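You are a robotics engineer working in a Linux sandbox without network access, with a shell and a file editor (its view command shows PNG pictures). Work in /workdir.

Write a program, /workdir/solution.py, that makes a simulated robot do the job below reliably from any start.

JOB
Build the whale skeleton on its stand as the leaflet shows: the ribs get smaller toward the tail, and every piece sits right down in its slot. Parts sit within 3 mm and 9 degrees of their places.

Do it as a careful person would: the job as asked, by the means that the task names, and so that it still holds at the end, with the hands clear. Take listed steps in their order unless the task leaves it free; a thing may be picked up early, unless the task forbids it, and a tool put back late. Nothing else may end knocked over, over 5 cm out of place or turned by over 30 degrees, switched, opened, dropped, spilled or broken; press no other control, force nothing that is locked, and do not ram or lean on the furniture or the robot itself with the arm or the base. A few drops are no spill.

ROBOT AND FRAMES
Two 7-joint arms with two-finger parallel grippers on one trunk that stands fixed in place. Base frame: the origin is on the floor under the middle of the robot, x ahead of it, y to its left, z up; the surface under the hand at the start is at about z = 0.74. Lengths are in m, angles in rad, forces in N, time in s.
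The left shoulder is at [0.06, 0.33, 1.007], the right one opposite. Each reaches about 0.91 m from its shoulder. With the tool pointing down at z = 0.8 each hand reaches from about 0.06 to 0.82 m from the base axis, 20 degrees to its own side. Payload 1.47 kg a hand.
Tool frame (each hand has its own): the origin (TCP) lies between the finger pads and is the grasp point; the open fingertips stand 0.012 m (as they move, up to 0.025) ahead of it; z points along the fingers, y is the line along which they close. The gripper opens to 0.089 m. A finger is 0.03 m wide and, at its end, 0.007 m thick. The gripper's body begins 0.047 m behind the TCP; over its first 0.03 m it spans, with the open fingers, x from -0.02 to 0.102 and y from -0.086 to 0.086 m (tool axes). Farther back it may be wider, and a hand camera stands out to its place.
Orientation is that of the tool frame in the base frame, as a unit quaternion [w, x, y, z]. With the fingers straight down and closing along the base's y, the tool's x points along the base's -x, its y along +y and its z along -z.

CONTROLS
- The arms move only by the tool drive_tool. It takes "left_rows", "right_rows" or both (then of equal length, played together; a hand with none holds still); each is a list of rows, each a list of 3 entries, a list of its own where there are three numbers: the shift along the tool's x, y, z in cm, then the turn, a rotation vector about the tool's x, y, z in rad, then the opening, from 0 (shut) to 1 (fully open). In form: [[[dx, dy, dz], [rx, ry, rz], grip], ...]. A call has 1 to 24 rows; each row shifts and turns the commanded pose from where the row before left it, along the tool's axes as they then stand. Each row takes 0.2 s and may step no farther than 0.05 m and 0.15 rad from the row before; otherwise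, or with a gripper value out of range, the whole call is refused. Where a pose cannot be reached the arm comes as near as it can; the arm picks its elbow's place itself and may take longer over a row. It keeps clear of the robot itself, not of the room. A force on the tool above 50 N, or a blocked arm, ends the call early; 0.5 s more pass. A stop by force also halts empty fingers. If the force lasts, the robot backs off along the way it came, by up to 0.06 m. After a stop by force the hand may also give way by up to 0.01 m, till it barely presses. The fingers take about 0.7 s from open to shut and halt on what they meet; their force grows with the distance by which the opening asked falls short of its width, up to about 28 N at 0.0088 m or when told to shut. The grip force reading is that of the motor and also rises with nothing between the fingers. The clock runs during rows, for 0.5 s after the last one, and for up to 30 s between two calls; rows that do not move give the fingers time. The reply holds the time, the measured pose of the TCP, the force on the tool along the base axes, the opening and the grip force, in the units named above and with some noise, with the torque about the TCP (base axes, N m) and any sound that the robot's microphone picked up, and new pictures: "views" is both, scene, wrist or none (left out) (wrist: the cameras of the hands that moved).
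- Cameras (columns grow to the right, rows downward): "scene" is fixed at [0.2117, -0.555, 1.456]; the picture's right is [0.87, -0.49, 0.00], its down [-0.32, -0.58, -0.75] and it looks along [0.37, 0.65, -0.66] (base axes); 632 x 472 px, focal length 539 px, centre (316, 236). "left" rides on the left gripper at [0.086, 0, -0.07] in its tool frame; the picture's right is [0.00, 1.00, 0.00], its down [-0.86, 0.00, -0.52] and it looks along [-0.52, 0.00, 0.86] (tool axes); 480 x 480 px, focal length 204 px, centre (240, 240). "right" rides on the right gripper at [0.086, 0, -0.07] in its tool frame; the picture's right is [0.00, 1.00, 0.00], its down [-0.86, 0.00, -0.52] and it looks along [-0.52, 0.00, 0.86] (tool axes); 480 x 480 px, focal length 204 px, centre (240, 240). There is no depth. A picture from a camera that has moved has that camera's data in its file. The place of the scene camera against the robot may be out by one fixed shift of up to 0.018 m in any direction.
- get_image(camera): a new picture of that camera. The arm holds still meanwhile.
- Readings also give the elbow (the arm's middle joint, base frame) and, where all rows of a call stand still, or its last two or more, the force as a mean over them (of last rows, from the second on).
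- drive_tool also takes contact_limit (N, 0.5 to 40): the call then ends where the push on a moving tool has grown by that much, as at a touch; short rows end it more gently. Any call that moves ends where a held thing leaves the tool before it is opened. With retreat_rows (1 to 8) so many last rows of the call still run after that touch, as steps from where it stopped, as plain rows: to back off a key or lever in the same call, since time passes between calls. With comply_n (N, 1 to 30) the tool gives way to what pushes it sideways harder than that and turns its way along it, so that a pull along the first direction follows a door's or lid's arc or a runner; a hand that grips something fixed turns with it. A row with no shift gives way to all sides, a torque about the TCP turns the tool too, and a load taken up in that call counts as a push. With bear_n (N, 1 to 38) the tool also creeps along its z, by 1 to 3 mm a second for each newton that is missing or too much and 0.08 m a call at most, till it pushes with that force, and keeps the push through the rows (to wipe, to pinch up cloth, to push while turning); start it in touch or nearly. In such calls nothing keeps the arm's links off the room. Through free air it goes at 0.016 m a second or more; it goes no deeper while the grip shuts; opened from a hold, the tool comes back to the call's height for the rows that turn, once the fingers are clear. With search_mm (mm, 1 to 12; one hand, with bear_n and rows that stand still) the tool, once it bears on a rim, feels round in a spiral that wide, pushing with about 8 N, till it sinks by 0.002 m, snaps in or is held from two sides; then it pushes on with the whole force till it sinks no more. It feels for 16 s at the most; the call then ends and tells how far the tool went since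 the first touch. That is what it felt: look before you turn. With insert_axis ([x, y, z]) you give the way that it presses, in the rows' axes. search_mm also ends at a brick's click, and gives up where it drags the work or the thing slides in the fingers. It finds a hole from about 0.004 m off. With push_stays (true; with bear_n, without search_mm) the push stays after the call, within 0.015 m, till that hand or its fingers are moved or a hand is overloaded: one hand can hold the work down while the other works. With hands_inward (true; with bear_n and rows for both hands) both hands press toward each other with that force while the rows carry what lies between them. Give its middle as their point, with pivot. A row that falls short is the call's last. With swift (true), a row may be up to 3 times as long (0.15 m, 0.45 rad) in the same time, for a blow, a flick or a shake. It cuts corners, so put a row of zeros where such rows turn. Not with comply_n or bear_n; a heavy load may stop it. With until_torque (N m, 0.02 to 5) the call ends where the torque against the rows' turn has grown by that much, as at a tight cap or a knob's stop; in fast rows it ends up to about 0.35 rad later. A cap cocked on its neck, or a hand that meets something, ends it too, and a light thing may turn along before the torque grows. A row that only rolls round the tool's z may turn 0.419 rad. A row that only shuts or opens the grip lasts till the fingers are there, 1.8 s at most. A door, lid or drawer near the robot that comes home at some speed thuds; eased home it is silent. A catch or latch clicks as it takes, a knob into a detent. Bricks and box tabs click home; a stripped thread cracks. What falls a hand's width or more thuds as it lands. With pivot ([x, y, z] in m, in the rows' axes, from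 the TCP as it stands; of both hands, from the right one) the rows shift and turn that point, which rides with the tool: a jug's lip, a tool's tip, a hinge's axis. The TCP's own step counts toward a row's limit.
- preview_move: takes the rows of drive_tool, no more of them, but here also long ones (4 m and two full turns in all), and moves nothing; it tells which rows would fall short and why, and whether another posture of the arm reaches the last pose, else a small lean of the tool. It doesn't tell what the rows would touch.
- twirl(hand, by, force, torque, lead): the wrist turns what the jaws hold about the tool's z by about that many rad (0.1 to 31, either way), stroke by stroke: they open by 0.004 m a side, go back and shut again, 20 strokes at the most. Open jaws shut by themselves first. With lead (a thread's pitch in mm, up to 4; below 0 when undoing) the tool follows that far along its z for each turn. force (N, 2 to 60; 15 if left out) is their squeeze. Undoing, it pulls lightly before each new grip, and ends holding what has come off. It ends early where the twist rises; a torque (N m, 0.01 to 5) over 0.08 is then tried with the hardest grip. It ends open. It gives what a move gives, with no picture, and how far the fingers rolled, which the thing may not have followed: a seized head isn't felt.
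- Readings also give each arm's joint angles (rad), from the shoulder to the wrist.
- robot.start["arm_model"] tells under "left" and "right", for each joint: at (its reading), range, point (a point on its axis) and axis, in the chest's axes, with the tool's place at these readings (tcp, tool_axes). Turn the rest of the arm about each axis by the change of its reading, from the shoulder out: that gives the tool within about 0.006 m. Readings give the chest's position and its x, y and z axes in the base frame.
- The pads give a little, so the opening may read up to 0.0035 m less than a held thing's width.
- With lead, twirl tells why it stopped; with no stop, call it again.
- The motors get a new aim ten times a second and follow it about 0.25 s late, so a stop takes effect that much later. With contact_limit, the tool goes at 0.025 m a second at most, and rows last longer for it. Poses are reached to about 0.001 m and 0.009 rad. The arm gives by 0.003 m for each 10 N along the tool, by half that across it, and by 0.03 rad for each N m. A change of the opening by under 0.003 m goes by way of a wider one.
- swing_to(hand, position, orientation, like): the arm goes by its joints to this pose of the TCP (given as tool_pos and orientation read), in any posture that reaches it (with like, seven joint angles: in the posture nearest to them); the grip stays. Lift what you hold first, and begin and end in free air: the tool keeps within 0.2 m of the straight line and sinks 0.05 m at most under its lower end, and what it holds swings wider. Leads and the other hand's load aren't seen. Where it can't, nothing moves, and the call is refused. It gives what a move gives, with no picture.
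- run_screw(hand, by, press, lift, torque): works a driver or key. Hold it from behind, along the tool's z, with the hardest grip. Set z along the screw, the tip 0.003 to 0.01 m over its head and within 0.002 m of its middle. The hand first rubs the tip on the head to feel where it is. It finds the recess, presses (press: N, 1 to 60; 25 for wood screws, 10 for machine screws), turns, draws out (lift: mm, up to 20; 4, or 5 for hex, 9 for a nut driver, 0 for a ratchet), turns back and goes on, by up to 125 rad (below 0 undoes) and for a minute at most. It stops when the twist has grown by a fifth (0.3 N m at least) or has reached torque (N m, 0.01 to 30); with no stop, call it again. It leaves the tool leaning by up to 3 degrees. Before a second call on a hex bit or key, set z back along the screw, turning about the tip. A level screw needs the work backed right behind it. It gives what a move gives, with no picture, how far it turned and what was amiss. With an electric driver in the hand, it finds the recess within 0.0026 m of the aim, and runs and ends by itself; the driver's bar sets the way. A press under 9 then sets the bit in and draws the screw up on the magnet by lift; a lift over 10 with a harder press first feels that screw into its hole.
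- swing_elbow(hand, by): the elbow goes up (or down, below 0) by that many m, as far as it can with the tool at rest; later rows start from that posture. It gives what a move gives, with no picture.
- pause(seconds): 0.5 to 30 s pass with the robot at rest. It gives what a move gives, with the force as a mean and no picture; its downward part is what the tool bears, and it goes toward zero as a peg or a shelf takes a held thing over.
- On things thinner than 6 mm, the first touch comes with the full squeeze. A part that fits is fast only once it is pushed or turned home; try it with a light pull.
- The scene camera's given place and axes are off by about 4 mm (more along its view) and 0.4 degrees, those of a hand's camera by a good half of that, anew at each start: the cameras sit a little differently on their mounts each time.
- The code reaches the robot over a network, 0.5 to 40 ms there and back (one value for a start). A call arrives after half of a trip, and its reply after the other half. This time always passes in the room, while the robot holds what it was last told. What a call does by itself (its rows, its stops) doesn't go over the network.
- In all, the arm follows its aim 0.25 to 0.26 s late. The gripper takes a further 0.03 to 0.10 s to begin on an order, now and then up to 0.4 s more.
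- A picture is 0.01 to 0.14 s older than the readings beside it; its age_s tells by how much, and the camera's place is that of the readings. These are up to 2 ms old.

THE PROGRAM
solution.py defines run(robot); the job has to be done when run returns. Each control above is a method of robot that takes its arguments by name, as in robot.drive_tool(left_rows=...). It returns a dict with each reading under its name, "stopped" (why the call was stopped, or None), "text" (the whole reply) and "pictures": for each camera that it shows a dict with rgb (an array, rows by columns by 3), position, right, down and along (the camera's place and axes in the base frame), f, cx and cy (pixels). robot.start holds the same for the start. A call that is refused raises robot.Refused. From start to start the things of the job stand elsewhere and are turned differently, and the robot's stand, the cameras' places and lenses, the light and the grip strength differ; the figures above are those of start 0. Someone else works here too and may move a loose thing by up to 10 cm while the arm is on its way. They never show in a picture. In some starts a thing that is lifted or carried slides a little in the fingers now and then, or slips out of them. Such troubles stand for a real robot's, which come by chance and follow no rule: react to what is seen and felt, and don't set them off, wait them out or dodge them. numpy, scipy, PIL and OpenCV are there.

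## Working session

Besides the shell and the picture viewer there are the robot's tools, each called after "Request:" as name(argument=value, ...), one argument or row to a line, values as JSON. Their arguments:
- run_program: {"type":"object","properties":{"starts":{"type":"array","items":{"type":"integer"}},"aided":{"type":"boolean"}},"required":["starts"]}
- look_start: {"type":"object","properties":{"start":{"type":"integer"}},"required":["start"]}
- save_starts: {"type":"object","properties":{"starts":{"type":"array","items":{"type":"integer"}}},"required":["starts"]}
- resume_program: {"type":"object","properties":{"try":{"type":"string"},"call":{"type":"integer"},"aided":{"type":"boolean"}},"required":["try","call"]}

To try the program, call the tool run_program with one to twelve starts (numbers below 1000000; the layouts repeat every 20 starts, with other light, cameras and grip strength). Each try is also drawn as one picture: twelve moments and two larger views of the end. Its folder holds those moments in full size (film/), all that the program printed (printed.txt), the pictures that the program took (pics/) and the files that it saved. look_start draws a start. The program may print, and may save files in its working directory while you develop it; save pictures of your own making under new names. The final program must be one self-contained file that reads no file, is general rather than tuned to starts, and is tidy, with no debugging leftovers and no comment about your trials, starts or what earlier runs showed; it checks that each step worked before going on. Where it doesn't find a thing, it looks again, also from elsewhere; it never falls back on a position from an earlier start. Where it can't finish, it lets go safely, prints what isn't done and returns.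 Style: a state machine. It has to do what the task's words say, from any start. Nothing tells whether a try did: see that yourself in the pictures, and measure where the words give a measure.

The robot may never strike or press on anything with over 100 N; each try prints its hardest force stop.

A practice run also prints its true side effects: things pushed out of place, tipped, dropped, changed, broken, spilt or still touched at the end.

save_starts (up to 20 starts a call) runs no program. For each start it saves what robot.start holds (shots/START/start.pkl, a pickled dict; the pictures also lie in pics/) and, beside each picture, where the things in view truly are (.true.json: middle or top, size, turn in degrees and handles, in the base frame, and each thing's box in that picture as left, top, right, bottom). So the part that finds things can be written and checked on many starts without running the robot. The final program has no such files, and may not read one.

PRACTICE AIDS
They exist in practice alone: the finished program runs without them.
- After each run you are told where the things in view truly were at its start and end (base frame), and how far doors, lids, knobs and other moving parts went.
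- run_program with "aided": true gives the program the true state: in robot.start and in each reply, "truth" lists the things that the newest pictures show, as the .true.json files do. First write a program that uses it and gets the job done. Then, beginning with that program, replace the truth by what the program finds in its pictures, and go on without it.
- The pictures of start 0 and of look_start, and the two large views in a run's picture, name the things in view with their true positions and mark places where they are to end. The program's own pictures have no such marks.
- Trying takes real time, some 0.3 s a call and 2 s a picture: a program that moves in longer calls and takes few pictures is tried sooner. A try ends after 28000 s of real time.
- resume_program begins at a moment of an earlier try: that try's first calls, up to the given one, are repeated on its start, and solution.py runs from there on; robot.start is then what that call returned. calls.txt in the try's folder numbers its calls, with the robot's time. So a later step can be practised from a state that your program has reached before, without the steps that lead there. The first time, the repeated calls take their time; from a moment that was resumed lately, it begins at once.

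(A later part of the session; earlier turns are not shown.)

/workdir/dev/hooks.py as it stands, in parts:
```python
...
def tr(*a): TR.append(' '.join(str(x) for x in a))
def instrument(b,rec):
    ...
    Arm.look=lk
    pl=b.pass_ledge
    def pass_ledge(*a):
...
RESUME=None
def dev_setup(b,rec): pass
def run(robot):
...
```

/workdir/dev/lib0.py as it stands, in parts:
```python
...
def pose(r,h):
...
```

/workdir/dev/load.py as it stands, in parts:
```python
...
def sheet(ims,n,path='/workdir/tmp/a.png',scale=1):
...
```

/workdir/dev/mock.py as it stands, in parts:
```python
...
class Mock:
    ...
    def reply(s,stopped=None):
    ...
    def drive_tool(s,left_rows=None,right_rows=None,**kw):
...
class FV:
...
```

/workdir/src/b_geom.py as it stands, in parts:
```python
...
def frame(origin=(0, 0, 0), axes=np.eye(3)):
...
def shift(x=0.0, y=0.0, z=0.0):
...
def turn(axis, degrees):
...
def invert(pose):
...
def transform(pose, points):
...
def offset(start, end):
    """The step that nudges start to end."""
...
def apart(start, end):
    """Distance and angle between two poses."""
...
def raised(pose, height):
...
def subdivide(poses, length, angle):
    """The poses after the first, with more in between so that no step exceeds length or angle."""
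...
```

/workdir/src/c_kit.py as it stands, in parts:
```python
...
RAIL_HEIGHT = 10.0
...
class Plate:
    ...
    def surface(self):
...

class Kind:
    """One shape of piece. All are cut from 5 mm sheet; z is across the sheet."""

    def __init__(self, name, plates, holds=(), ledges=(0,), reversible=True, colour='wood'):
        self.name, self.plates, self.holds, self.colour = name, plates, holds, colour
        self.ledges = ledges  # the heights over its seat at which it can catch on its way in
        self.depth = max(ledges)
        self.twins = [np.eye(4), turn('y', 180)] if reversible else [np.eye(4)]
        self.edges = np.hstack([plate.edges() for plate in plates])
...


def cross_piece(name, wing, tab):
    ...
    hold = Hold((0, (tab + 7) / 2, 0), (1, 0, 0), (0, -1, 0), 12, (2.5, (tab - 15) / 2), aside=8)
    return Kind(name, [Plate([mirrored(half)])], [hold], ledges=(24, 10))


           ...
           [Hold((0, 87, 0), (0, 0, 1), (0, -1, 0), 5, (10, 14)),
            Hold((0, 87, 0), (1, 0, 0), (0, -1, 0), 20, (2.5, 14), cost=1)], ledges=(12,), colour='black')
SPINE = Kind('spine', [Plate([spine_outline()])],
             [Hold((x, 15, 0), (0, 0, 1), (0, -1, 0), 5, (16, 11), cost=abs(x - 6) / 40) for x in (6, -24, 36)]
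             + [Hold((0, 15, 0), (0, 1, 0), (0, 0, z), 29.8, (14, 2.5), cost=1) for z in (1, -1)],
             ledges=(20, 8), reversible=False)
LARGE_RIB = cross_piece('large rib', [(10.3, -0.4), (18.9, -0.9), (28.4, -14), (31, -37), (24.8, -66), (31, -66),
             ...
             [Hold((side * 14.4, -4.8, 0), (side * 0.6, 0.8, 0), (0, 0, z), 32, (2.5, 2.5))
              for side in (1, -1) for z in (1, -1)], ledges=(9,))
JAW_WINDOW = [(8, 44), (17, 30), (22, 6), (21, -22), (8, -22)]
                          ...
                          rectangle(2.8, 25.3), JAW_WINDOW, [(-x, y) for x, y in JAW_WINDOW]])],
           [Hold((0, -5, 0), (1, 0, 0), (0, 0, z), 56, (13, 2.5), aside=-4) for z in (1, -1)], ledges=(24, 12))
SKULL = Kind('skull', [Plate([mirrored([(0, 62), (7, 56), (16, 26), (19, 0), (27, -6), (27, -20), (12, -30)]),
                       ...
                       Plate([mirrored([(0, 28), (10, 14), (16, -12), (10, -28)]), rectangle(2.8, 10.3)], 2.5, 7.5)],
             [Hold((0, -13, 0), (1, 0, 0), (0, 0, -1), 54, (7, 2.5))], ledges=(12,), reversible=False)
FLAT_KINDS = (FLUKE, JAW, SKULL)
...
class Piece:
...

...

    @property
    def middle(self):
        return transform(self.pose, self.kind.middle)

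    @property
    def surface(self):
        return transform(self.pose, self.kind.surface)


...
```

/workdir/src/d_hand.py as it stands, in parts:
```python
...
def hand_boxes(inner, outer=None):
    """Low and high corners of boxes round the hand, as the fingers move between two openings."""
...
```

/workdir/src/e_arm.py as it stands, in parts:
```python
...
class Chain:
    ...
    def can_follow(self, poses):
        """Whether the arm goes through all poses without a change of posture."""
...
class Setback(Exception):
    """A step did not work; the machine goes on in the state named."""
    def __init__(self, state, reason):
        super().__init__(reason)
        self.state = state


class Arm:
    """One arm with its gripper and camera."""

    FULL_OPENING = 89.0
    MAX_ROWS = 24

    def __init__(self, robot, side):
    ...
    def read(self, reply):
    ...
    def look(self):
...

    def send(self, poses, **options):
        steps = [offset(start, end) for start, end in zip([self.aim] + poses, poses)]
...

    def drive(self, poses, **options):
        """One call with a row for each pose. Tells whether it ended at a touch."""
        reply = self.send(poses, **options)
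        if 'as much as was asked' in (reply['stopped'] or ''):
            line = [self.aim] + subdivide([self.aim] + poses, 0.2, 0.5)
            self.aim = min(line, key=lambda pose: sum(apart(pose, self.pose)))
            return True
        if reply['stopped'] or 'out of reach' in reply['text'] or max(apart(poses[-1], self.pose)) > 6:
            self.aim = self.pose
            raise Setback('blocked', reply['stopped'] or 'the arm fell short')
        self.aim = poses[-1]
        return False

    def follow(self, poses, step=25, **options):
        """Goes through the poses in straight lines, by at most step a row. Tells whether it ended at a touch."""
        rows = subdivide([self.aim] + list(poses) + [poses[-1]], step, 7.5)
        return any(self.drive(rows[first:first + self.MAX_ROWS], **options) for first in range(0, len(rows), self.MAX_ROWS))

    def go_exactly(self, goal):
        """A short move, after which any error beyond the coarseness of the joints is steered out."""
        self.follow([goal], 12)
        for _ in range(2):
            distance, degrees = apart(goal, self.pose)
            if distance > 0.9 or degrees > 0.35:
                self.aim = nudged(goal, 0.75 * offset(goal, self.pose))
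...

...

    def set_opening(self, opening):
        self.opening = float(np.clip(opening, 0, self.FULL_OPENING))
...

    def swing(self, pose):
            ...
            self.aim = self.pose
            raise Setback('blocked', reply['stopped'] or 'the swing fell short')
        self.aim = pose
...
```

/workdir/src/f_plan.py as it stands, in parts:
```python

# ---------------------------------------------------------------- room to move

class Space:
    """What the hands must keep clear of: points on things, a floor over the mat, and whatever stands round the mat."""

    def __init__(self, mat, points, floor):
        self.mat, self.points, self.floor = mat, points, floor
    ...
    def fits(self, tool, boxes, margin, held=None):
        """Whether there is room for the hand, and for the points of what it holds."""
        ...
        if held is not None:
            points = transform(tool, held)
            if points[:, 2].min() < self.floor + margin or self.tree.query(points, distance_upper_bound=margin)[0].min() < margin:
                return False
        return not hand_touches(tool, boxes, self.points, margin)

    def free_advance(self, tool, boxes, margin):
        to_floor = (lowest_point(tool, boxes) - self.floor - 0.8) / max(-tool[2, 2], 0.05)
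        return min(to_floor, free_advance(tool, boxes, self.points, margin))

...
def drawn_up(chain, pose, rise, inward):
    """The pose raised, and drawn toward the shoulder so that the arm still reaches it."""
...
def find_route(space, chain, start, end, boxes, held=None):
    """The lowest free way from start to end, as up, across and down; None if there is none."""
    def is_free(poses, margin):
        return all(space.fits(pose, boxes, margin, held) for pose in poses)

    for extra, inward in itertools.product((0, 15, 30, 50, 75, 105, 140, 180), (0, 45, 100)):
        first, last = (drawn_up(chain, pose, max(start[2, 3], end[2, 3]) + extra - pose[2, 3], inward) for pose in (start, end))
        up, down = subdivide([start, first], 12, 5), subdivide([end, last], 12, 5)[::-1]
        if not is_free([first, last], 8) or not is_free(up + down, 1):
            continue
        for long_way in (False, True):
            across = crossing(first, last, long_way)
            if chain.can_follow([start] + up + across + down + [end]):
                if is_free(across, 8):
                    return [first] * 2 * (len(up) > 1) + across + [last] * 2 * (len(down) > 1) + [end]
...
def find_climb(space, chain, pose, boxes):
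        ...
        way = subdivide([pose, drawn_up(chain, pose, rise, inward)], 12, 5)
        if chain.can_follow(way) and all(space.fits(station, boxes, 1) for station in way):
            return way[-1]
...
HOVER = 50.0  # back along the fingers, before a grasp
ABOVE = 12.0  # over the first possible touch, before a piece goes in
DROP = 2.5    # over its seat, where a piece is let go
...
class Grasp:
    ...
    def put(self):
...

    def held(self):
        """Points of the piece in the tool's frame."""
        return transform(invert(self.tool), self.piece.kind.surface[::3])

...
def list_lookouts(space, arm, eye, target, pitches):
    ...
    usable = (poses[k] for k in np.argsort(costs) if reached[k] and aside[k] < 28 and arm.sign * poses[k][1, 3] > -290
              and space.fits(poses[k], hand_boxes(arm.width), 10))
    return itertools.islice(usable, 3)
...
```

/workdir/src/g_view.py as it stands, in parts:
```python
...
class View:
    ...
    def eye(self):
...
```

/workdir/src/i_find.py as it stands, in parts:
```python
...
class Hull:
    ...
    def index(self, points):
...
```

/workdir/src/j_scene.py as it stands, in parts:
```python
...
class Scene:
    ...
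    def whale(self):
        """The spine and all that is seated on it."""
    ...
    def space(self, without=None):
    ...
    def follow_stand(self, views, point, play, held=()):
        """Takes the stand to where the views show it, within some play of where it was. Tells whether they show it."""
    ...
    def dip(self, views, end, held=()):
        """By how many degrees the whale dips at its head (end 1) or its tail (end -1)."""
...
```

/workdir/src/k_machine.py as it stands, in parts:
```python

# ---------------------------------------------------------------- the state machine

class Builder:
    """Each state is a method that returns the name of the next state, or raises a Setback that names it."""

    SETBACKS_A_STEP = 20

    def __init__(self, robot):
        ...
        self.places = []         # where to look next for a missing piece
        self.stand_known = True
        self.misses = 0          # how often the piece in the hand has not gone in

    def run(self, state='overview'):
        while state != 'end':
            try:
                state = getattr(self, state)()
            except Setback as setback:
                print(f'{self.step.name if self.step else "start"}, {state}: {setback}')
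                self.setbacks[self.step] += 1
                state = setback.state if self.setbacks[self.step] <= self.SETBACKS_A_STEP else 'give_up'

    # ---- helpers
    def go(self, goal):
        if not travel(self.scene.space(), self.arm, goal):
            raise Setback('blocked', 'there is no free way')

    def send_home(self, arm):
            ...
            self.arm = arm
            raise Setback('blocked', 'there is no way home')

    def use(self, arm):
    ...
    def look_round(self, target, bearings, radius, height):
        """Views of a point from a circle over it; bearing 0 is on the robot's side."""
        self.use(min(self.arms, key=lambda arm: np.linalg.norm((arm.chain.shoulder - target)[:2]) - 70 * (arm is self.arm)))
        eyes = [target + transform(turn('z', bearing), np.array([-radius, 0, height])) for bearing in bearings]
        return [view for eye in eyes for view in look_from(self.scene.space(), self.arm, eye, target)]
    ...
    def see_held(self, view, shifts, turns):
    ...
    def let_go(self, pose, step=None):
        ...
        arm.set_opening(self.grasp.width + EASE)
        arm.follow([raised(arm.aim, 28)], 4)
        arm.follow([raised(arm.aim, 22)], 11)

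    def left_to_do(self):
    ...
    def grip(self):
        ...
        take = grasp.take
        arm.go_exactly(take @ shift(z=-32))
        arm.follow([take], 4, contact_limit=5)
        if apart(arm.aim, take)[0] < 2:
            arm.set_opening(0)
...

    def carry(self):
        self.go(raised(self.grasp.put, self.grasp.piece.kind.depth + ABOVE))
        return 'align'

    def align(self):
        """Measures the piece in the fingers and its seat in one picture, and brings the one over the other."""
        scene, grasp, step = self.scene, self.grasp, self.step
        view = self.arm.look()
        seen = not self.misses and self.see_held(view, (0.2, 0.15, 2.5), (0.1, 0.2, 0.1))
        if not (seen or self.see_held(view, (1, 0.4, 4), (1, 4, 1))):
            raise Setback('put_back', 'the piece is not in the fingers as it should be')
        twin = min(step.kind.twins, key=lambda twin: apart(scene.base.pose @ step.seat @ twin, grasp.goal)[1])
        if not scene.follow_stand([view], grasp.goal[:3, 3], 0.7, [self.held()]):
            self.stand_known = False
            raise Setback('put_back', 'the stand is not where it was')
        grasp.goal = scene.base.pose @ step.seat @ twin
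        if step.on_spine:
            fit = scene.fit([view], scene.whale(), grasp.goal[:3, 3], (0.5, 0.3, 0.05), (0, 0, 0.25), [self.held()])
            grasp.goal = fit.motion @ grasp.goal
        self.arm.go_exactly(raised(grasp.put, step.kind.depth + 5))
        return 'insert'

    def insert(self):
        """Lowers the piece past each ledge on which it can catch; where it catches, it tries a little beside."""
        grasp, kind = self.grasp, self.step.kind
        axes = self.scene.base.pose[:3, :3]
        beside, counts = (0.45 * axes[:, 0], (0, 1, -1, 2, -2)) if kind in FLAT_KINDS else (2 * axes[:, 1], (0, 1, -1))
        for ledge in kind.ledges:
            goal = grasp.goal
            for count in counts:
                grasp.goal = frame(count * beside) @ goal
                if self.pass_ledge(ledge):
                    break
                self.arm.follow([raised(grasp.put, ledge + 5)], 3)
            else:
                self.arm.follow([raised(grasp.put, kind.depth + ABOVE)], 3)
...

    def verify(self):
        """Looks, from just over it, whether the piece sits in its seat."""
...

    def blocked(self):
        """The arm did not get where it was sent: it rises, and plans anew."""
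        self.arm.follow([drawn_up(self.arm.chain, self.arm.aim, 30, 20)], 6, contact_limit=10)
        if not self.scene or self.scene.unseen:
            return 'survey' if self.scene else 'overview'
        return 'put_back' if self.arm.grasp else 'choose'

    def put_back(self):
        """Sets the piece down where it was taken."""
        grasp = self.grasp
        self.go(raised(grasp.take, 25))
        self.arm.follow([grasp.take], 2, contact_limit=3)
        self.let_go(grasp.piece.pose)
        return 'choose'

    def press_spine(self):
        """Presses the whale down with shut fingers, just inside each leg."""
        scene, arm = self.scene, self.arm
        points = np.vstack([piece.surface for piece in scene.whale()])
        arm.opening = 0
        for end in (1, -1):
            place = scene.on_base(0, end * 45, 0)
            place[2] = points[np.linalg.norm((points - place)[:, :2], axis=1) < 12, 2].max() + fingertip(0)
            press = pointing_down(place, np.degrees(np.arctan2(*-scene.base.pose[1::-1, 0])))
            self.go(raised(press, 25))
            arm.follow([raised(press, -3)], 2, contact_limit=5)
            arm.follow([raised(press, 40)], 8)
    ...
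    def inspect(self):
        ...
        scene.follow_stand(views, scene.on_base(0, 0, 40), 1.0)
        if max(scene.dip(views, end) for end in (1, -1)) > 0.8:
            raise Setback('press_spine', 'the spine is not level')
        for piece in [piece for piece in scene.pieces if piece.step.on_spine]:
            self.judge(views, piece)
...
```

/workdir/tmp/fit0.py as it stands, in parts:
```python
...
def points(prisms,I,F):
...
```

View /workdir/tmp/a.png

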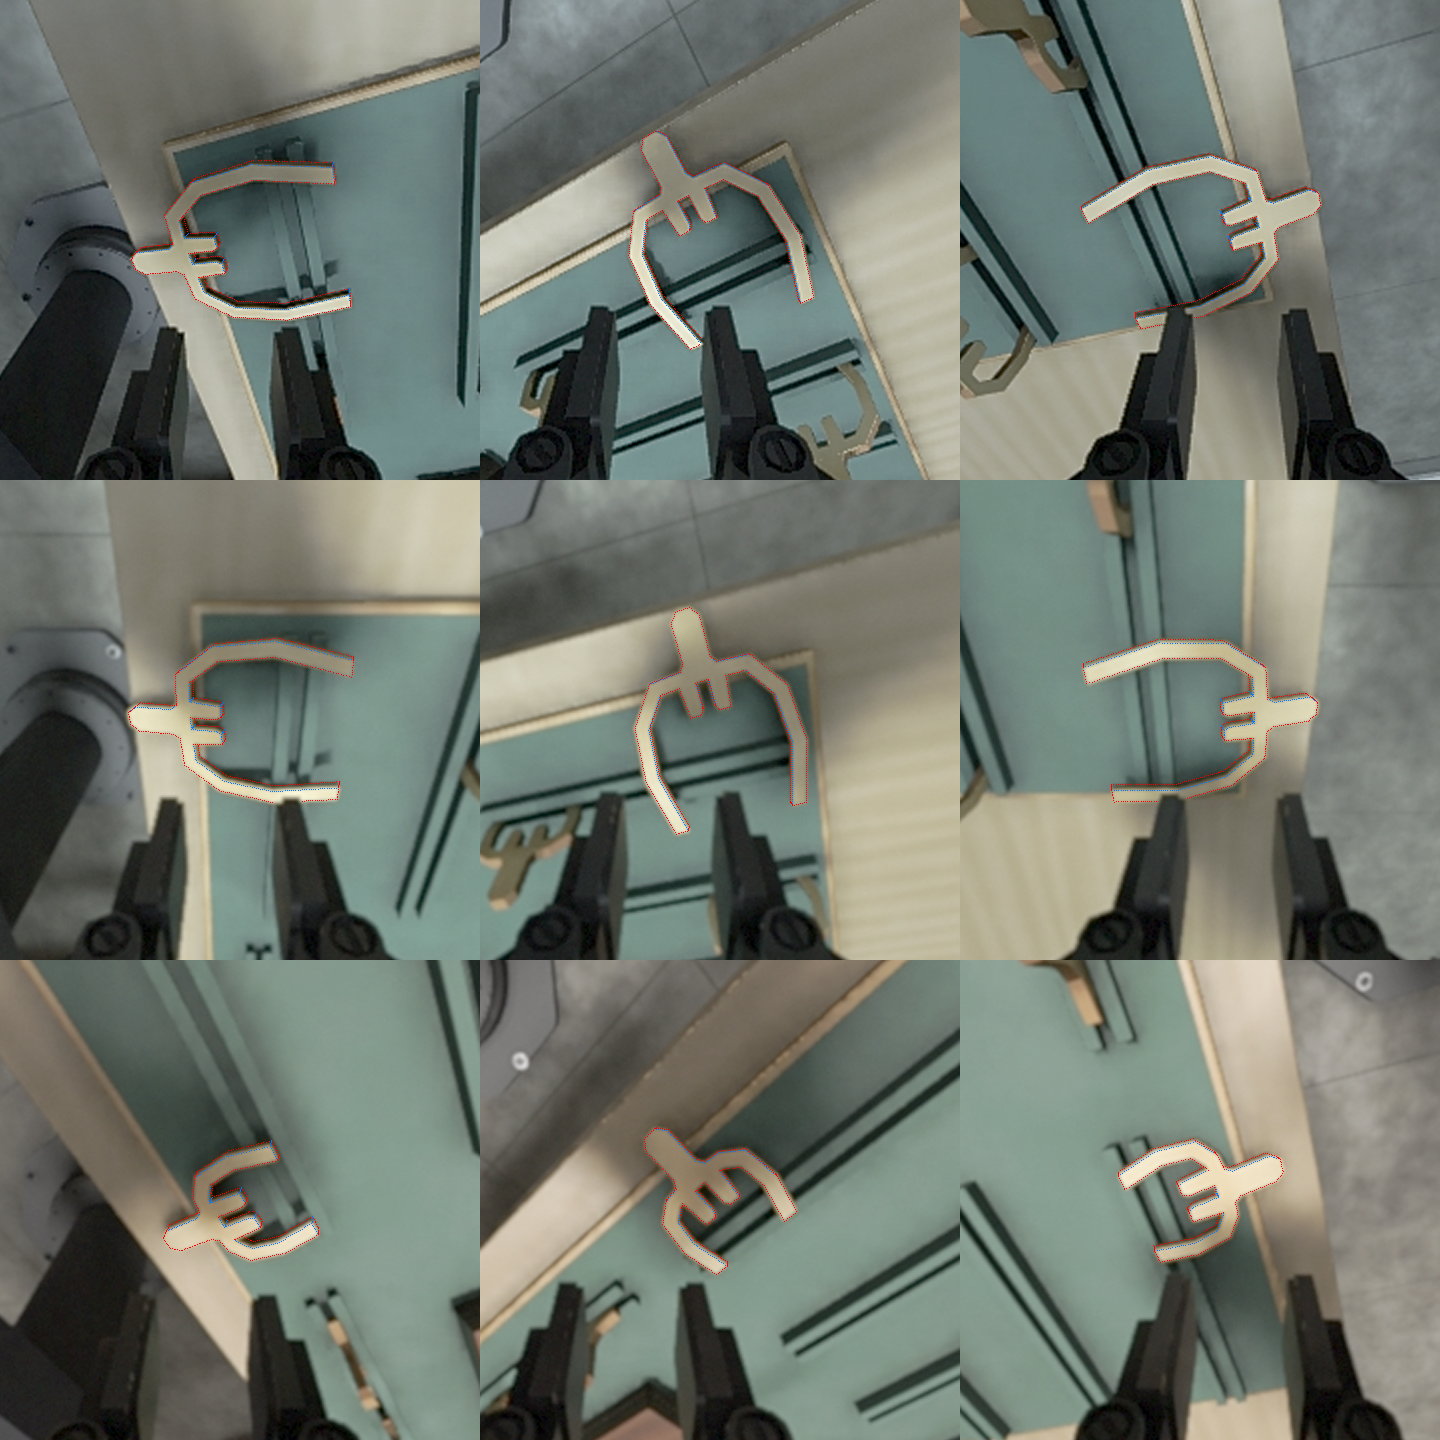

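```bash
cd /workdir; cp -r src tmp/src_014; cat > tmp/ed1.py <<'E'
import re
def sub(path,a,b):
    s=open(path).read();assert s.count(a)==1,(path,a,s.count(a));open(path,'w').write(s.replace(a,b))
# kit: ledges with their direction and play
K='src/c_kit.py'
sub(K,'''class Kind:
    """One shape of piece. All are cut from 5 mm sheet; z is across the sheet."""

    def __init__(self, name, plates, holds=(), ledges=(0,), reversible=True, colour='wood'):
        self.name, self.plates, self.holds, self.colour = name, plates, holds, colour
        self.ledges = ledges  # the heights over its seat at which it can catch on its way in
        self.depth = max(ledges)
''','''class Ledge:
    """A rim on which a piece can catch on its way in.

    It has a height over the seat, and the piece passes it within some play along one of its own axes.
    """

    def __init__(self, height, axis, play):
        self.height = height
        counts = range(int(1.7 / play / 1.1) + 1)
        self.tries = [shift(**{axis: 1.1 * play * count}) for count in sorted({*counts, *(-c for c in counts)}, key=abs)]


class Kind:
    """One shape of piece. All are cut from 5 mm sheet; z is across the sheet."""

    def __init__(self, name, plates, holds=(), ledges=(), reversible=True, colour='wood'):
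        self.name, self.plates, self.holds, self.ledges, self.colour = name, plates, holds, ledges, colour
''')
sub(K,"ledges=(24, 10))","[Ledge(24, 'x', 1.5), Ledge(10, 'z', 1.5)])")
sub(K,"cost=1)], ledges=(12,), colour='black')","cost=1)], [Ledge(12, 'z', 0.3)], colour='black')")
sub(K,"ledges=(20, 8), reversible=False)","[Ledge(20, 'z', 1.5), Ledge(8, 'x', 1.5)], reversible=False)")
sub(K,"ledges=(9,))","[Ledge(9, 'x', 0.7)])")
sub(K,"ledges=(24, 12))","\n           [Ledge(24, 'x', 0.7), Ledge(12, 'x', 0.7)])")
sub(K,"(1, -1)], \n           [Ledge","(1, -1)],\n           [Ledge")
sub(K,"ledges=(12,), reversible=False)","[Ledge(12, 'x', 0.7)], reversible=False)")
sub(K,"        self.twins = [np.eye(4)","        self.depth = max((ledge.height for ledge in ledges), default=0)\n        self.twins = [np.eye(4)")
# arm
A='src/e_arm.py'
sub(A,'''        self.state = state


class Arm:''','''        self.state = state


class Blocked(Setback):
    def __init__(self, reason):
        super().__init__('blocked', reason)


class Arm:''')
sub(A,"raise Setback('blocked', reply['stopped'] or 'the arm fell short')","raise Blocked(reply['stopped'] or 'the arm fell short')")
sub(A,"raise Setback('blocked', reply['stopped'] or 'the swing fell short')","raise Blocked(reply['stopped'] or 'the swing fell short')")
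s=open(A).read();i=s.index('    def go_exactly');j=s.index('    def set_opening')
s=s[:i]+'''    def steer(self, goal, point, step=2, **options):
        """A short shift that brings a point of the tool's frame to where it is at the goal.

        About half of the arm's present error outlasts a short move, and all of its slant; both are allowed for.
        """
        error = 0.5 * (self.pose - self.aim)[:3, 3] + (self.pose - goal)[:3, :3] @ point
        return self.follow([frame(goal[:3, 3] - error, self.aim[:3, :3])], step, **options)

    def settle(self, goal, point, step=3, **options):
        """Steers until the point is right over or under its place. Tells whether it ended at a touch."""
        for _ in range(4):
            touched = self.steer(goal, point, step, **options)
            if touched or np.linalg.norm((transform(self.pose, point) - transform(goal, point))[:2]) < 0.8:
                break
        return touched

    def raise_elbow(self):
        with contextlib.suppress(self.robot.Refused):
            self.read(self.robot.swing_elbow(hand=self.side, by=0.3))

'''+s[j:]
open(A,'w').write(s)
# plan
P='src/f_plan.py'
sub(P,'''            points = transform(tool, held)
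            if points[:, 2].min() < self.floor + margin or self.tree.query(points, distance_upper_bound=margin)[0].min() < margin:
''','''            points, gap = transform(tool, held), max(margin, 3)
            if points[:, 2].min() < self.floor + gap or self.tree.query(points, distance_upper_bound=gap)[0].min() < gap:
''')
sub(P,'''    def is_free(poses, margin):
        return all(space.fits(pose, boxes, margin, held) for pose in poses)

    for extra, inward in itertools.product((0, 15, 30, 50, 75, 105, 140, 180), (0, 45, 100)):
        first, last = (drawn_up(chain, pose, max(start[2, 3], end[2, 3]) + extra - pose[2, 3], inward) for pose in (start, end))
        up, down = subdivide([start, first], 12, 5), subdivide([end, last], 12, 5)[::-1]
        if not is_free([first, last], 8) or not is_free(up + down, 1):
            continue
''','''    def is_free(poses):
        return all(space.fits(pose, boxes, MARGIN, held) for pose in poses)

    for inward, extra in itertools.product((0, 45, 100), (0, 15, 30, 50, 75, 105, 140, 180)):
        first, last = (drawn_up(chain, pose, max(start[2, 3], end[2, 3]) + extra - pose[2, 3], inward) for pose in (start, end))
        up, down = subdivide([start, first], 10, 5), subdivide([end, last], 10, 5)[::-1]
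        if not (is_free([first, last]) and space.lets_rise(start, up, boxes, held) and space.lets_rise(end, down, boxes, held)):
            continue
''')
sub(P,"if is_free(across, 8):","if is_free(across):")
sub(P,"if chain.can_follow(way) and all(space.fits(station, boxes, 1) for station in way):","if chain.can_follow(way) and space.lets_rise(pose, way, boxes):")
sub(P,'''    def free_advance(self, tool, boxes, margin):
        to_floor''','''    def lets_rise(self, start, way, boxes, held=None):
        """Whether a way up from a tight place is free; the farther it leaves the plumb line, the more room it needs."""
        return all(self.fits(pose, boxes, min(MARGIN, 1 + np.linalg.norm((pose - start)[:2, 3]) / 2), held) for pose in way)

    def free_advance(self, tool, boxes, margin):
        to_floor''')
sub(P,'''room to move

class Space''','''room to move

MARGIN = 9.0  # round a hand on its way, and round what it holds


class Space''')
sub(P,"self.piece.kind.surface[::3])","self.piece.kind.surface)")
sub(P,'''    def held(self):
        """Points of''','''    @property
    def origin(self):
        """The piece's origin in the tool's frame."""
        return invert(self.tool)[:3, 3]

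    def held(self):
        """Points of''')
E
python3 tmp/ed1.py; cat dev/mock.py; cat build.sh; cat src/h_fit.py
```

```text
# kinematic dry run with mocked vision
exec(open('/workdir/dev/load.py').read())
class Refused(Exception): pass
class Mock:
    Refused=Refused
    def __init__(s,n):
        s.start=pickle.load(open(f'/workdir/shots/{n}/start.pkl','rb'));s.t=0;s.calls=0;s.pics=0;s.swings=0
        s.pose={h:rpose(s.start,h) for h in ('left','right')};s.w={h:89. for h in s.pose};s.ch={h:Chain(s.start,h) for h in s.pose};s.near=1e9
    def reply(s,stopped=None):
        r={'stopped':stopped,'text':'','t':s.t};s.calls+=1
        s.near=min(s.near,np.linalg.norm((s.pose['left']-s.pose['right'])[:2,3]))
        for h,p in s.pose.items():
            x,y,z,w=Rotation.from_matrix(p[:3,:3]).as_quat();r[h+'_orientation']=[w,x,y,z];r[h+'_tool_pos']=p[:3,3]/1000;r[h+'_gripper_width']=s.w[h]/1000;r[h+'_joint angles']=s.ch[h].solve([p])[0][0]
        return r
    def drive_tool(s,left_rows=None,right_rows=None,**kw):
        h='left' if left_rows else 'right';rows=left_rows or right_rows;ps=[]
        assert len(rows)<=24
        for d,r,g in rows:
            assert np.linalg.norm(d)<=5 and np.linalg.norm(r)<=.15,(d,r)
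            s.pose[h]=nudged(s.pose[h],np.r_[np.array(d)*10,r]);ps.append(s.pose[h]);s.t+=max(.2,np.linalg.norm(d)/2.5*('contact_limit' in kw))
        s.t+=.5;s.w[h]=g*89 if g>0 else s.b.grasp.width
        ok=s.ch[h].solve(ps)[1]
        if not ok.all(): print('   UNREACHED',h,ps[np.argmin(ok)][:3,3])
        return s.reply()
    def swing_to(s,hand,position,orientation,like):
        w,x,y,z=orientation;s.pose[hand]=frame(np.array(position)*1000,Rotation.from_quat([x,y,z,w]).as_matrix());s.t+=3.5;s.swings+=1
        if not s.ch[hand].solve([s.pose[hand]])[1][0]: print('   UNREACHED swing',position)
        return s.reply()
class FV:
    def __init__(s,a): s.arm=a;s.tool=a.pose;s.eye=(a.pose@CAMERA)[:3,3]
def _look(a): a.robot.pics+=1;return FV(a)
Arm.look=_look
class Fit:
    def __init__(s,views,pieces,leeway,others=(),tries=3): s.score=.8;s.count=200;s.motion=np.eye(4);s.pose=pieces[0].pose;s.deviation=np.zeros(6);s.views=views
def dry(n,verbose=True,builder=None):
    global find_mat_tone,find_mat,find_base,calibrate
    mat,half,base,P=known_layout(MS[n]);M=MS[n]
    find_mat_tone=lambda v:1;find_mat=lambda v,h:Mat(shift(M[0]+14,M[1]-40,h),np.array([162,382.]));find_base=lambda v,m:Piece(BASE,base)
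    def calibrate(v,a,b): print('  survey views',[sum(x.arm is y for x in v) for y in a]);return 1
    def stock(s,v,k): s.pieces=P;s.racks=[rails_of(p) for p in P if p.kind not in FLAT_KINDS];s.unseen=0
    Scene.take_stock=stock
    r=Mock(n);b=Builder(r);r.b=b;t=time.time()
    ap=b.approach
    def approach():
        g=b.grasp
        if verbose or lean(g.take)>1: print(f"  {b.step.name:30}{g.arm.side:6} cost {g.cost:5.2f} lean {lean(g.take):3.0f} {lean(g.put):3.0f} yaw {lean_and_yaw(g.take)[1]:5.0f} {lean_and_yaw(g.put)[1]:5.0f} open {g.opening} tool {g.tool[:3,3]} t {r.t:.0f}")
        return ap()
    b.approach=approach
    b.run();print('start',n,M,'sim',round(r.t),'calls',r.calls,'pics',r.pics,'swings',r.swings,'near',round(r.near),'cpu',round(time.time()-t));return b
if __name__=='__main__':
    for n in sys.argv[1:]: dry(int(n),len(sys.argv)<4)
#!/bin/bash
# build.sh final | dev [extra files]
cd /workdir
if [ "$1" = final ]; then cat src/[a-z]_*.py > solution.py; else shift; cat src/[a-y]_*.py dev/recorder.py dev/hooks.py "$@" > solution.py; fi
python3 -c "compile(open('solution.py').read(),'s','exec')" && wc -l solution.py

# ---------------------------------------------------------------- fitting shapes to pictures

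RANDOM = np.random.default_rng(0)
BRIGHTNESS_WEIGHT = {'wood': 0.4, 'black': 0.8, 'stained': 0.1}  # the base's edges have a dark bevel


def motions(steps):
    """A pose for each row of shifts and rotation vectors."""
    poses = np.tile(np.eye(4), (len(steps), 1, 1))
    poses[:, :3, :3], poses[:, :3, 3] = Rotation.from_rotvec(steps[:, 3:]).as_matrix(), steps[:, :3]
    return poses


def transform_each(poses, points):
    return points @ poses[:, :3, :3].swapaxes(1, 2) + poses[:, None, :3, 3]


class Leeway:
    """How far something may have moved: spreads along and about the axes of a pivot frame."""

    def __init__(self, pivot, shifts, turns):
        self.pivot = pivot
        self.spread = np.maximum(np.r_[shifts, np.radians(turns)], 1e-5)

    def motions(self, deviations):
        """The motions, in the robot's frame, for deviations that are counted in spreads."""
        return self.pivot @ motions(np.atleast_2d(deviations) * self.spread) @ invert(self.pivot)


class Outline:
    """Points on those edges of a piece that a view shows, and where the picture has them."""

    SPACING = 2.5  # pixels
    SHARED_ERROR = 0.15  # the part of a point's variance that all points of its edge have in common

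    def __init__(self, view, piece, others):
        self.view, self.colour = view, piece.kind.colour
        starts, ends = transform(piece.pose, piece.kind.edges[:2])
        first, second = piece.kind.edges[2:] @ piece.pose[:3, :3].T
        first_faces, second_faces = (((view.eye - starts) * normals).sum(axis=1) > 0 for normals in (first, second))
        outer = first_faces != second_faces
        shown = outer | first_faces & ((first * second).sum(axis=1) < 0.6)
        lengths = np.linalg.norm(view.project(ends) - view.project(starts), axis=1)
        counts = (np.minimum(lengths, 600) / self.SPACING).astype(int) * shown
        edge = np.repeat(np.arange(len(counts)), counts)
        share = (np.arange(len(edge)) - np.repeat(np.cumsum(counts) - counts, counts) + 0.5) / counts[edge]
        points = starts[edge] + share[:, None] * (ends - starts)[edge]
        seen = view.sees(points, others)
        self.points, self.edge, self.outer = points[seen], edge[seen], outer[edge[seen]]
        self.pixels = view.project(self.points)
        along, outward = (view.project(self.points + 0.01 * unit(direction)[self.edge]) - self.pixels
                          for direction in (ends - starts, first + second))
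        self.tangents = unit(along)
        normals = self.tangents[:, ::-1] * [1, -1]
        self.normals = normals * np.sign((normals * outward).sum(axis=1) + 1e-12)[:, None]

    def __len__(self):
        return len(self.points)

    def agreement(self, moves, step=1):
        """For each motion, how many of the points lie on edges of the right direction and colour."""
        pixels = self.view.project(transform_each(moves, self.points[::step]))
        normals, outer = self.normals[::step], self.outer[::step]
        x, y = normals.T
        edge = (sample(self.view.grain, pixels) * np.c_[1.5 * x * x - 0.5, 3 * x * y, 1.5 * y * y - 0.5]).sum(axis=2)
        inside, outside = (sample(self.view.colours[self.colour], pixels + side * outer[:, None] * normals)
                           for side in (-1.6, 1.6))
        return len(self) * (edge * (0.3 + 0.7 * inside) + 0.4 * (inside - outside) + 0.3 * (inside - 1)).mean(axis=1)

    def measure(self, reach):
        """Finds the picture's edge within reach pixels of each point, and how much to trust it."""
        steps = np.arange(-reach - 1, reach + 1.01, 0.25)
        lines = self.pixels[:, None] + steps[:, None] * self.normals[:, None]
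        profiles = sum(sample(self.view.rgb, lines + aside * self.tangents[:, None], cv2.INTER_CUBIC)
                       for aside in (-0.8, 0, 0.8)) / 3 @ OPPONENT.T * [BRIGHTNESS_WEIGHT[self.colour], 1, 1]
        slopes = np.linalg.norm(profiles[:, 6:] - profiles[:, :-6], axis=2)
        before, here, after, steps = slopes[:, :-2], slopes[:, 1:-1], slopes[:, 2:], steps[4:-4]
        peaks = np.where((here >= before) & (here > after), here * np.exp(-0.5 * (steps / (0.6 * reach)) ** 2), 0)
        best = np.arange(len(self)), peaks.argmax(axis=1)
        bend = np.minimum(before[best] - 2 * here[best] + after[best], -1e-6)
        offsets = steps[best[1]] + np.clip(0.125 * (before[best] - after[best]) / bend, -0.25, 0.25)
        self.found = self.pixels + offsets[:, None] * self.normals
        _, near = cKDTree(self.pixels).query(self.found, k=[min(k, len(self)) for k in range(1, 6)])
        parallel = np.abs((self.normals[near] * self.normals[:, None]).sum(axis=2)) > 0.8
        to_rival = np.abs(((self.found[:, None] - self.pixels[near]) * self.normals[near]).sum(axis=2))
        lead = np.where(parallel & (self.edge[near] != self.edge[:, None]), to_rival, 99).min(axis=1) - np.abs(offsets)
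        self.weights = (peaks[best] > 0) * ramp(here[best], 2, 10) * ramp(lead, 0, 2.5)
        self.weights /= 1 + self.SHARED_ERROR * np.bincount(self.edge, self.weights)[self.edge]

    def errors(self, move, mount=None):
        return ((self.view.project(transform(move, self.points), mount) - self.found) * self.normals).sum(axis=1)


def outlines_of(views, pieces, others=(), reach=None):
    outlines = [Outline(view, piece, [*pieces, *others]) for view in views for piece in pieces]
    outlines = [outline for outline in outlines if len(outline) > 3]
    for outline in outlines if reach else ():
        outline.measure(reach)
    return outlines


def robust_solve(errors, weights, start, tolerance):
    """Least squares on pixel errors, for unknowns that are counted in spreads of their prior."""
    unknowns = start.copy()
    first = errors(unknowns)
    jacobian = np.array([errors(unknowns + 1e-3 * step) - first for step in np.eye(len(start))]).T / 1e-3
    for _ in range(6):
        left = first + jacobian @ (unknowns - start)
        weighted = jacobian.T * weights / (1 + (left / tolerance) ** 2) / (0.25 + tolerance ** 2)
        information = weighted @ jacobian + np.eye(len(start))
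        unknowns -= np.linalg.solve(information, weighted @ left + unknowns)
    return unknowns, np.linalg.inv(information)


class Fit:
    """The one motion of some pieces, within a leeway, that best agrees with the views."""

    STRAYING = 0.004  # what a squared spread of deviation costs, against the share of agreeing points

    def __init__(self, views, pieces, leeway, others=(), tries=3):
        self.views, self.pieces, self.leeway = views, pieces, leeway
        self.others = [other for other in others if other not in pieces]
        results = [self.refine(start) for start in self.rough_starts(tries)]
        self.score, self.count, deviations, covariance = max(
            results, key=lambda result: result[0] - self.STRAYING * result[2] @ result[2])
        self.motion = leeway.motions(deviations)[0]
        self.pose = self.motion @ pieces[0].pose
        self.deviation = deviations * leeway.spread
        self.doubt = np.sqrt(np.diag(covariance)) * leeway.spread

    def rough_starts(self, count):
        """A few distinct deviations that agree best with the pictures."""
        outlines = outlines_of(self.views, self.pieces, self.others)
        points = np.vstack([outline.points for outline in outlines] + [self.leeway.pivot[:3, 3]])

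        def ranked(pool):
            moves = self.leeway.motions(pool)
            agreement = sum(outline.agreement(moves, 1 + len(points) // 500) for outline in outlines) / len(points)
            return pool[np.argsort(self.STRAYING * (pool ** 2).sum(axis=1) - agreement)]

        pool = RANDOM.normal(size=(500, 6)) * RANDOM.uniform(0.1, 1.5, (500, 1))
        for width in (0.35, 0.15):
            pool = ranked(pool)[:25]
            pool = np.vstack([pool, (pool + width * RANDOM.normal(size=(10, 25, 6))).reshape(-1, 6)])
        pool = ranked(pool)[:100]
        places = transform_each(self.leeway.motions(pool), points[::10])
        chosen = [0]
        for k in range(len(pool)):
            if len(chosen) < count and np.linalg.norm(places[chosen] - places[k], axis=2).mean(axis=1).min() > 1.5:
                chosen.append(k)
        return pool[chosen]

    def refine(self, deviations):
        def move(unknowns):
            return self.leeway.motions(unknowns)[0] @ invert(motion)

        for reach in (2.5, 1.75, 1.25):
            motion = self.leeway.motions(deviations)[0]
            moved = [Piece(piece.kind, motion @ piece.pose) for piece in self.pieces]
            outlines = outlines_of(self.views, moved, self.others, reach)
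            if not outlines:
                return 0.0, 0, np.zeros(6), np.eye(6)
            deviations, covariance = robust_solve(
                lambda unknowns: np.concatenate([outline.errors(move(unknowns)) for outline in outlines]),
                np.concatenate([outline.weights for outline in outlines]), deviations, reach / 4)
        count = sum(map(len, outlines))
        score = sum(outline.agreement(move(deviations)[None])[0] for outline in outlines) / (count + 10)
        return score, count, deviations, covariance


MOUNT_SPREAD = np.array([2.5, 2.5, 2.5, 0.004, 0.004, 0.004, 0.004])


def calibrate(views, arms, base):
    """Finds how the cameras sit on their mounts, with the base's pose. Tells the share of edge points that fit."""
    leeway, first_pose = Leeway(base.pose, (5, 5, 5), (0.02, 0.02, 3)), base.pose

    def unpack(unknowns):
        return leeway.motions(unknowns[:6])[0] @ first_pose, dict(zip(arms, unknowns[6:].reshape(-1, 7) * MOUNT_SPREAD))

    def errors(unknowns):
        pose, mounts = unpack(unknowns)
        return np.concatenate([outline.errors(pose @ invert(base.pose), mounts[outline.view.arm]) for outline in outlines])

    unknowns = np.concatenate([np.zeros(6)] + [arm.mount / MOUNT_SPREAD for arm in arms])
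    for reach in (6, 4, 3, 2, 1.5, 1.5):
        outlines = outlines_of(views, [base], (), reach)
        unknowns, _ = robust_solve(errors, np.concatenate([outline.weights for outline in outlines]), unknowns, reach / 4)
        share = np.mean(np.abs(errors(unknowns)) < 0.6)
        base.pose, mounts = unpack(unknowns)
        for arm in arms:
            arm.mount = mounts[arm]
    return share
```

```bash
cd /workdir; cat > tmp/ed2.py <<'E'
def sub(path,a,b):
    s=open(path).read();assert s.count(a)==1,(path,a,s.count(a));open(path,'w').write(s.replace(a,b))
def between(path,a,b,new):
    s=open(path).read();i=s.index(a);j=s.index(b,i);open(path,'w').write(s[:i]+new+s[j:])
A='src/e_arm.py'
sub(A,'''        error = 0.5 * (self.pose - self.aim)[:3, 3] + (self.pose - goal)[:3, :3] @ point
        return self.follow([frame(goal[:3, 3] - error, self.aim[:3, :3])], step, **options)
''','''        error = (self.pose - self.aim)[:3] @ np.append(point, 0.5)
        return self.follow([frame(-error) @ goal], step, **options)
''')
sub(A,'def steer(self, goal, point, step=2, **options):\n        """A short shift','def steer(self, goal, point=(0, 0, 0), step=2, **options):\n        """A short move')
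between(A,'    def send(','    def follow(','''    def drive(self, poses, **options):
        """One call with a row for each pose. Tells whether it ended at a touch."""
        steps = [offset(start, end) for start, end in zip([self.aim] + poses, poses)]
        rows = [[(step[:3] / 10).tolist(), step[3:].tolist(), self.opening / self.FULL_OPENING] for step in steps]
        reply = self.robot.drive_tool(**{self.side + '_rows': rows}, **options)
        self.read(reply)
        stopped = reply['stopped'] or ''
        short = 'out of reach' in reply['text'] or max(apart(poses[-1], self.pose)) > 6
        if stopped:
            line = [self.aim] + subdivide([self.aim] + poses, 0.3, 0.5)
            self.aim = min(line, key=lambda pose: sum(apart(pose, self.pose)))
        else:
            self.aim = poses[-1]
        if max(apart(self.aim, self.pose)) > 3 and (stopped or short):
            self.aim = self.pose
        if self.grasp and ('left the tool' in stopped or self.width < self.grasp.width - 4):
            raise Setback('dropped', 'the piece left the fingers')
        if 'as much as was asked' in stopped:
            return True
        if stopped or short:
            raise Blocked(stopped or 'the arm fell short')
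        return False

''')
M='src/k_machine.py'
sub(M,"raise Setback('blocked', 'there is no free way')","raise Blocked('there is no free way')")
sub(M,"raise Setback('blocked', 'there is no way home')","raise Blocked('there is no way home')")
sub(M,'''        self.use(min(self.arms, key=lambda arm: np.linalg.norm((arm.chain.shoulder - target)[:2]) - 70 * (arm is self.arm)))
''','''        if not self.arm.grasp:
            self.use(min(self.arms, key=lambda arm: np.linalg.norm((arm.chain.shoulder - target)[:2]) - 70 * (arm is self.arm)))
''')
sub(M,'''        arm.follow([raised(arm.aim, 28)], 4)
        arm.follow([raised(arm.aim, 22)], 11)
''','''        arm.follow([raised(arm.aim, 50)], 5)

    def seat(self):
        """Where the held piece is to sit, turned the way that it is held."""
        seats = [self.scene.base.pose @ self.step.seat @ twin for twin in self.step.kind.twins]
        return min(seats, key=lambda seat: apart(seat, self.grasp.goal)[1])

    def height(self):
        """How far the held piece is over its goal."""
        return self.arm.pose[2, 3] - self.grasp.put[2, 3]

    def thread(self, ledges, end, pass_ledge):
        """Lowers the held piece past the ledges, to a height over its goal, and tells whether it got there.

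        Where the piece catches, it is tried again a little beside.
        """
        grasp = self.grasp
        for ledge, low in zip(ledges, [ledge.height + POISE for ledge in ledges[1:]] + [end]):
            goal, high = grasp.goal, ledge.height + POISE
            for beside in ledge.tries:
                grasp.goal = goal @ beside
                self.arm.settle(raised(grasp.put, high), grasp.origin, contact_limit=TOUCH)
                if pass_ledge(ledge.height, low):
                    break
                high = max(high, self.height() + POISE)
            else:
                self.arm.follow([raised(grasp.put, ledges[0].height + ABOVE)], 3)
                return False
        self.arm.steer(raised(grasp.put, end), grasp.origin, contact_limit=TOUCH) if self.height() > end + 2.5 else None
        return True

    def pass_by_touch(self, ledge, low):
        """Over firm ground, a piece that catches is felt."""
        return not self.arm.steer(raised(self.grasp.put, low), self.grasp.origin, contact_limit=TOUCH) or self.height() < ledge - 5

    def pass_by_sight(self, ledge, low):
        """Beyond the legs, a piece that catches tips the whale: it goes down just a little, and the camera tells."""
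        arm, grasp = self.arm, self.grasp
        if self.step.kind in FLAT_KINDS:
            pivot, rows = frame(grasp.goal[:3, 3], self.scene.base.pose[:3, :3]), np.arange(1, 23)
            sway = np.clip((22 - rows) / 3, 0, 1) * np.array([2 * np.sin(rows * np.pi / 4), 0.8 * np.sin(rows * np.pi / 5)])
            touched = arm.follow([pivot @ shift(aside, 0, height) @ turn('z', yaw) @ invert(pivot) @ grasp.put
                                  for aside, yaw, height in zip(*sway, np.linspace(ledge + 1.5, ledge - 4, 22))], contact_limit=TOUCH)
        else:
            touched = arm.steer(raised(grasp.put, ledge - 4), grasp.origin, contact_limit=TOUCH)
        return not touched and self.scene.dip([arm.look()], self.step.overhang, [self.held()]) < 1.1
''')
sub(M,'''        self.arm.steer(raised(grasp.put, end), grasp.origin, contact_limit=TOUCH) if self.height() > end + 2.5 else None
        return True
''','''        return True
''')
sub(M,'''        self.stand_known = True
        if scene.whale() and max(scene.dip(views, end) for end in (1, -1)) > 1.2:
            raise Setback('press_spine', 'the spine is not level')
        return 'choose'
''','''        self.stand_known = True
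        if self.arm.grasp:
            return 'carry'
        self.check_level(views, 1.2)
        return 'choose'

    def check_level(self, views, tolerance):
        if self.scene.whale() and max(self.scene.dip(views, end) for end in (1, -1)) > tolerance:
            self.presses += 1
            raise Setback('press_spine' if self.presses < 4 else 'give_up', 'the spine is not level')
        self.presses = 0
''')
sub(M,'''        if max(scene.dip(views, end) for end in (1, -1)) > 0.8:
            raise Setback('press_spine', 'the spine is not level')
''','''        self.check_level(views, 0.8)
''')
sub(M,"gone in\n\n    def run","gone in\n        self.presses = 0         # how often in a row the spine has not been level\n\n    def run")
sub(M,'''        arm.go_exactly(take @ shift(z=-32))
        arm.follow([take], 4, contact_limit=5)
''','''        if not arm.follow([take @ shift(z=5 - HOVER), take @ shift(z=-4)], 5, contact_limit=TOUCH):
            arm.steer(take, contact_limit=TOUCH)
''')
sub(M,"if apart(arm.aim, take)[0] < 2:","if offset(take, arm.pose)[2] > -2:")
between(M,'    def carry(','    def verify(','''    def carry(self):
        self.grasp.goal = self.seat()
        self.go(raised(self.grasp.put, self.step.kind.depth + ABOVE))
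        return 'align'

    def align(self):
        """Measures the piece in the fingers and its seat in one picture."""
        scene, grasp = self.scene, self.grasp
        view = self.arm.look()
        seen = not self.misses and self.see_held(view, (0.2, 0.15, 2.5), (0.1, 0.2, 0.1))
        if not (seen or self.see_held(view, (1, 0.4, 4), (1, 4, 1))):
            raise Setback('put_back', 'the piece is not in the fingers as it should be')
        if not scene.follow_stand([view], grasp.goal[:3, 3], 0.7, [self.held()]):
            self.misses += 1
            raise Setback('find_stand' if self.misses < 4 else 'put_back', 'the stand is not where it was')
        grasp.goal = self.seat()
        if self.step.on_spine:
            fit = scene.fit([view], scene.whale(), grasp.goal[:3, 3], (0.5, 0.3, 0.05), (0, 0, 0.25), [self.held()])
            grasp.goal = fit.motion @ grasp.goal
        return 'insert'

    def insert(self):
        """Lowers the piece into its seat and lets it go. What rests on the spine falls the last bit, so as not to tip it."""
        grasp, step = self.grasp, self.step
        end = DROP if step.on_spine else -3
        if not self.thread(step.kind.ledges, end, self.pass_by_sight if step.overhang else self.pass_by_touch):
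            self.misses += 1
            self.stand_known = self.misses < 4
            raise Setback('align' if self.stand_known else 'put_back', 'the piece does not go in')
        if step.overhang:
            self.arm.steer(raised(grasp.put, end), grasp.origin, contact_limit=TOUCH)
        self.let_go(self.scene.base.pose @ step.seat, step)
        return 'verify'

''')
between(M,'    def blocked(','    def press_spine(','''    def blocked(self):
        """The arm did not get where it was sent: it frees itself and lifts its elbow, and the way is planned anew."""
        arm = self.arm
        if self.scene and not self.scene.space().fits(arm.aim, hand_boxes(arm.width), MARGIN, arm.grasp and arm.grasp.held()):
            with contextlib.suppress(Blocked):
                arm.follow([raised(arm.aim, 25)], 5, contact_limit=10)
        arm.raise_elbow()
        if not self.scene or self.scene.unseen:
            return 'survey' if self.scene else 'overview'
        self.misses += 1
        if arm.grasp:
            return 'carry' if self.misses < 4 else 'put_back'
        return 'choose'

    def put_back(self):
        """Sets the piece down where it was taken."""
        grasp = self.grasp
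        grasp.goal = grasp.piece.pose
        self.go(raised(grasp.put, RAIL_HEIGHT + ABOVE))
        self.see_held(self.arm.look(), (2, 0.7, 4), (3, 8, 3))
        if not self.thread([Ledge(RAIL_HEIGHT, 'z', 0.5)], -3, self.pass_by_touch):
            self.arm.follow([raised(grasp.put, -3)], 2, contact_limit=TOUCH)
        self.let_go(grasp.goal)
        return 'choose'

''')
sub(M,'''the state machine

class Builder''','''the state machine

TOUCH = 4.0  # N
POISE = 2.5  # over a ledge, where a piece is lined up


class Builder''')
P='src/f_plan.py'
sub(P,"and space.fits(poses[k], hand_boxes(arm.width), 10))","and space.fits(poses[k], hand_boxes(arm.width), 10, arm.grasp and arm.grasp.held()))")
H='dev/hooks.py'
between(H,'    pl=b.pass_ledge','STATES=','''    def wrap_pass(name):
        pl=getattr(b,name)
        def pass_ledge(*a):
            q=b.grasp;nom=b.scene.base.pose@b.step.seat;before=(b.held().pose-nom)[:3,3];r=pl(*a)
            tr(f"    [{len(rec.log)-1}] ledge {a[0]} {'ok' if r else 'MISS'} held-seat {before} -> {(b.held().pose-nom)[:3,3]} goal-seat {(q.goal-nom)[:2,3]}");return r
        setattr(b,name,pass_ledge)
    wrap_pass('pass_by_touch');wrap_pass('pass_by_sight')
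''')
sub(H,"def dev_setup(b,rec): pass","def dev_setup(b,rec): b.SETBACKS_A_STEP=4")
sub('dev/mock.py',"class FV:","    def swing_elbow(s,**k): return s.reply()\nclass FV:")
E
python3 tmp/ed2.py; grep -h "left the tool\|out of reach\|fell short" -r runs/*/calls.txt | head -3; cat > tmp/x10.py <<'E'
exec(open('/workdir/dev/load.py').read())
seen=collections.Counter();ex={}
import re
for d in sorted(glob.glob('runs/*/log.pkl')):
    try: log,_=pickle.load(open(d,'rb'))
    except Exception as e: continue
    for i,l in enumerate(log):
        r=l[2]
        if isinstance(r,str): k=re.sub(r'[-\d.]+','#',r)[:150];seen[k]+=1;ex[k]=(d,i,r);continue
        for t in r.get('text','').split('\n'):
            if not t.startswith(('t:','left_','right_','chest','left j','right j')) and t:
                k=re.sub(r'[-\d.]+','#',t).replace('left','X').replace('right','X')[:200];seen[k]+=1;ex[k]=(d,i,t)
for k,n in seen.most_common(30): print(n,ex[k][0][5:16],ex[k][1],ex[k][2][:420])
E
python3 tmp/x10.py; (OMP_NUM_THREADS=1 python3 dev/mock.py 3 6 0 > tmp/m1.txt 2>&1 &); OMP_NUM_THREADS=1 python3 dev/mock.py 7 19 8; cat tmp/m1.txt
```

```text
1076 014_start8/ 493 taken
181 013_start7/ 470 stops so far: 2, the hardest at 58 N
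78 014_start8/ 127 stopped in row 5 (left hand): the force on the tool changed by as much as was asked; the commanded pose now lies on the row's line, as far along as the tool got
23 014_start2/ 398 right hand out of reach, approached as far as the arm can: row 1 (row 1: the arm would meet the other arm; short by 0.005 m and 0.0 rad)
14 014_start6/ 106 the left tool went since the first touch: [0.0005, 0.0006, -0.0118]
14 013_start7/ 206 right hand out of reach, approached as far as the arm can: row 2 (row 2: joint 1 at its end (1 is at the shoulder); short by 0.005 m and 0.122 rad)
7 014_start6/ 106 stopped in row 2 (left hand): it sank and bears again, or is held from two sides; the commanded pose is now the measured one
3 014_start2/ 380 it found no way there; nothing moved
2 013_start7/ 181 heard: thud
2 013_start7/ 200 stopped in row 12 (left hand): the force on the tool passed its limit at 52 N (the readings are from after the stop) (hand on the other arm); the commanded pose is now the measured one
  survey views [9, 9]
  wide tail bone in notch 9     right  cost  0.46 lean  15  15 yaw   180    90 open 26 tool [ 0.   36.84  3.64] t 441
  narrow tail bone in notch 12  right  cost  0.36 lean  15  15 yaw   180    90 open 26 tool [ 0.   36.57  2.64] t 527
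The whale is built.
start 7 (400, -50) sim 729 calls 372 pics 129 swings 52 near 398 cpu 58
  survey views [9, 9]
  narrow tail bone in notch 12  right  cost  0.36 lean  15  15 yaw   180    90 open 26 tool [ 0.   36.57  2.64] t 527
The whale is built.
start 19 (450, -50) sim 729 calls 371 pics 129 swings 52 near 405 cpu 56
  survey views [9, 9]
  narrow tail bone in notch 12  right  cost  0.36 lean  15  15 yaw   180    90 open 26 tool [ 0.   36.57  2.64] t 511
The whale is built.
start 8 (500, 50) sim 718 calls 366 pics 129 swings 49 near 409 cpu 57
```

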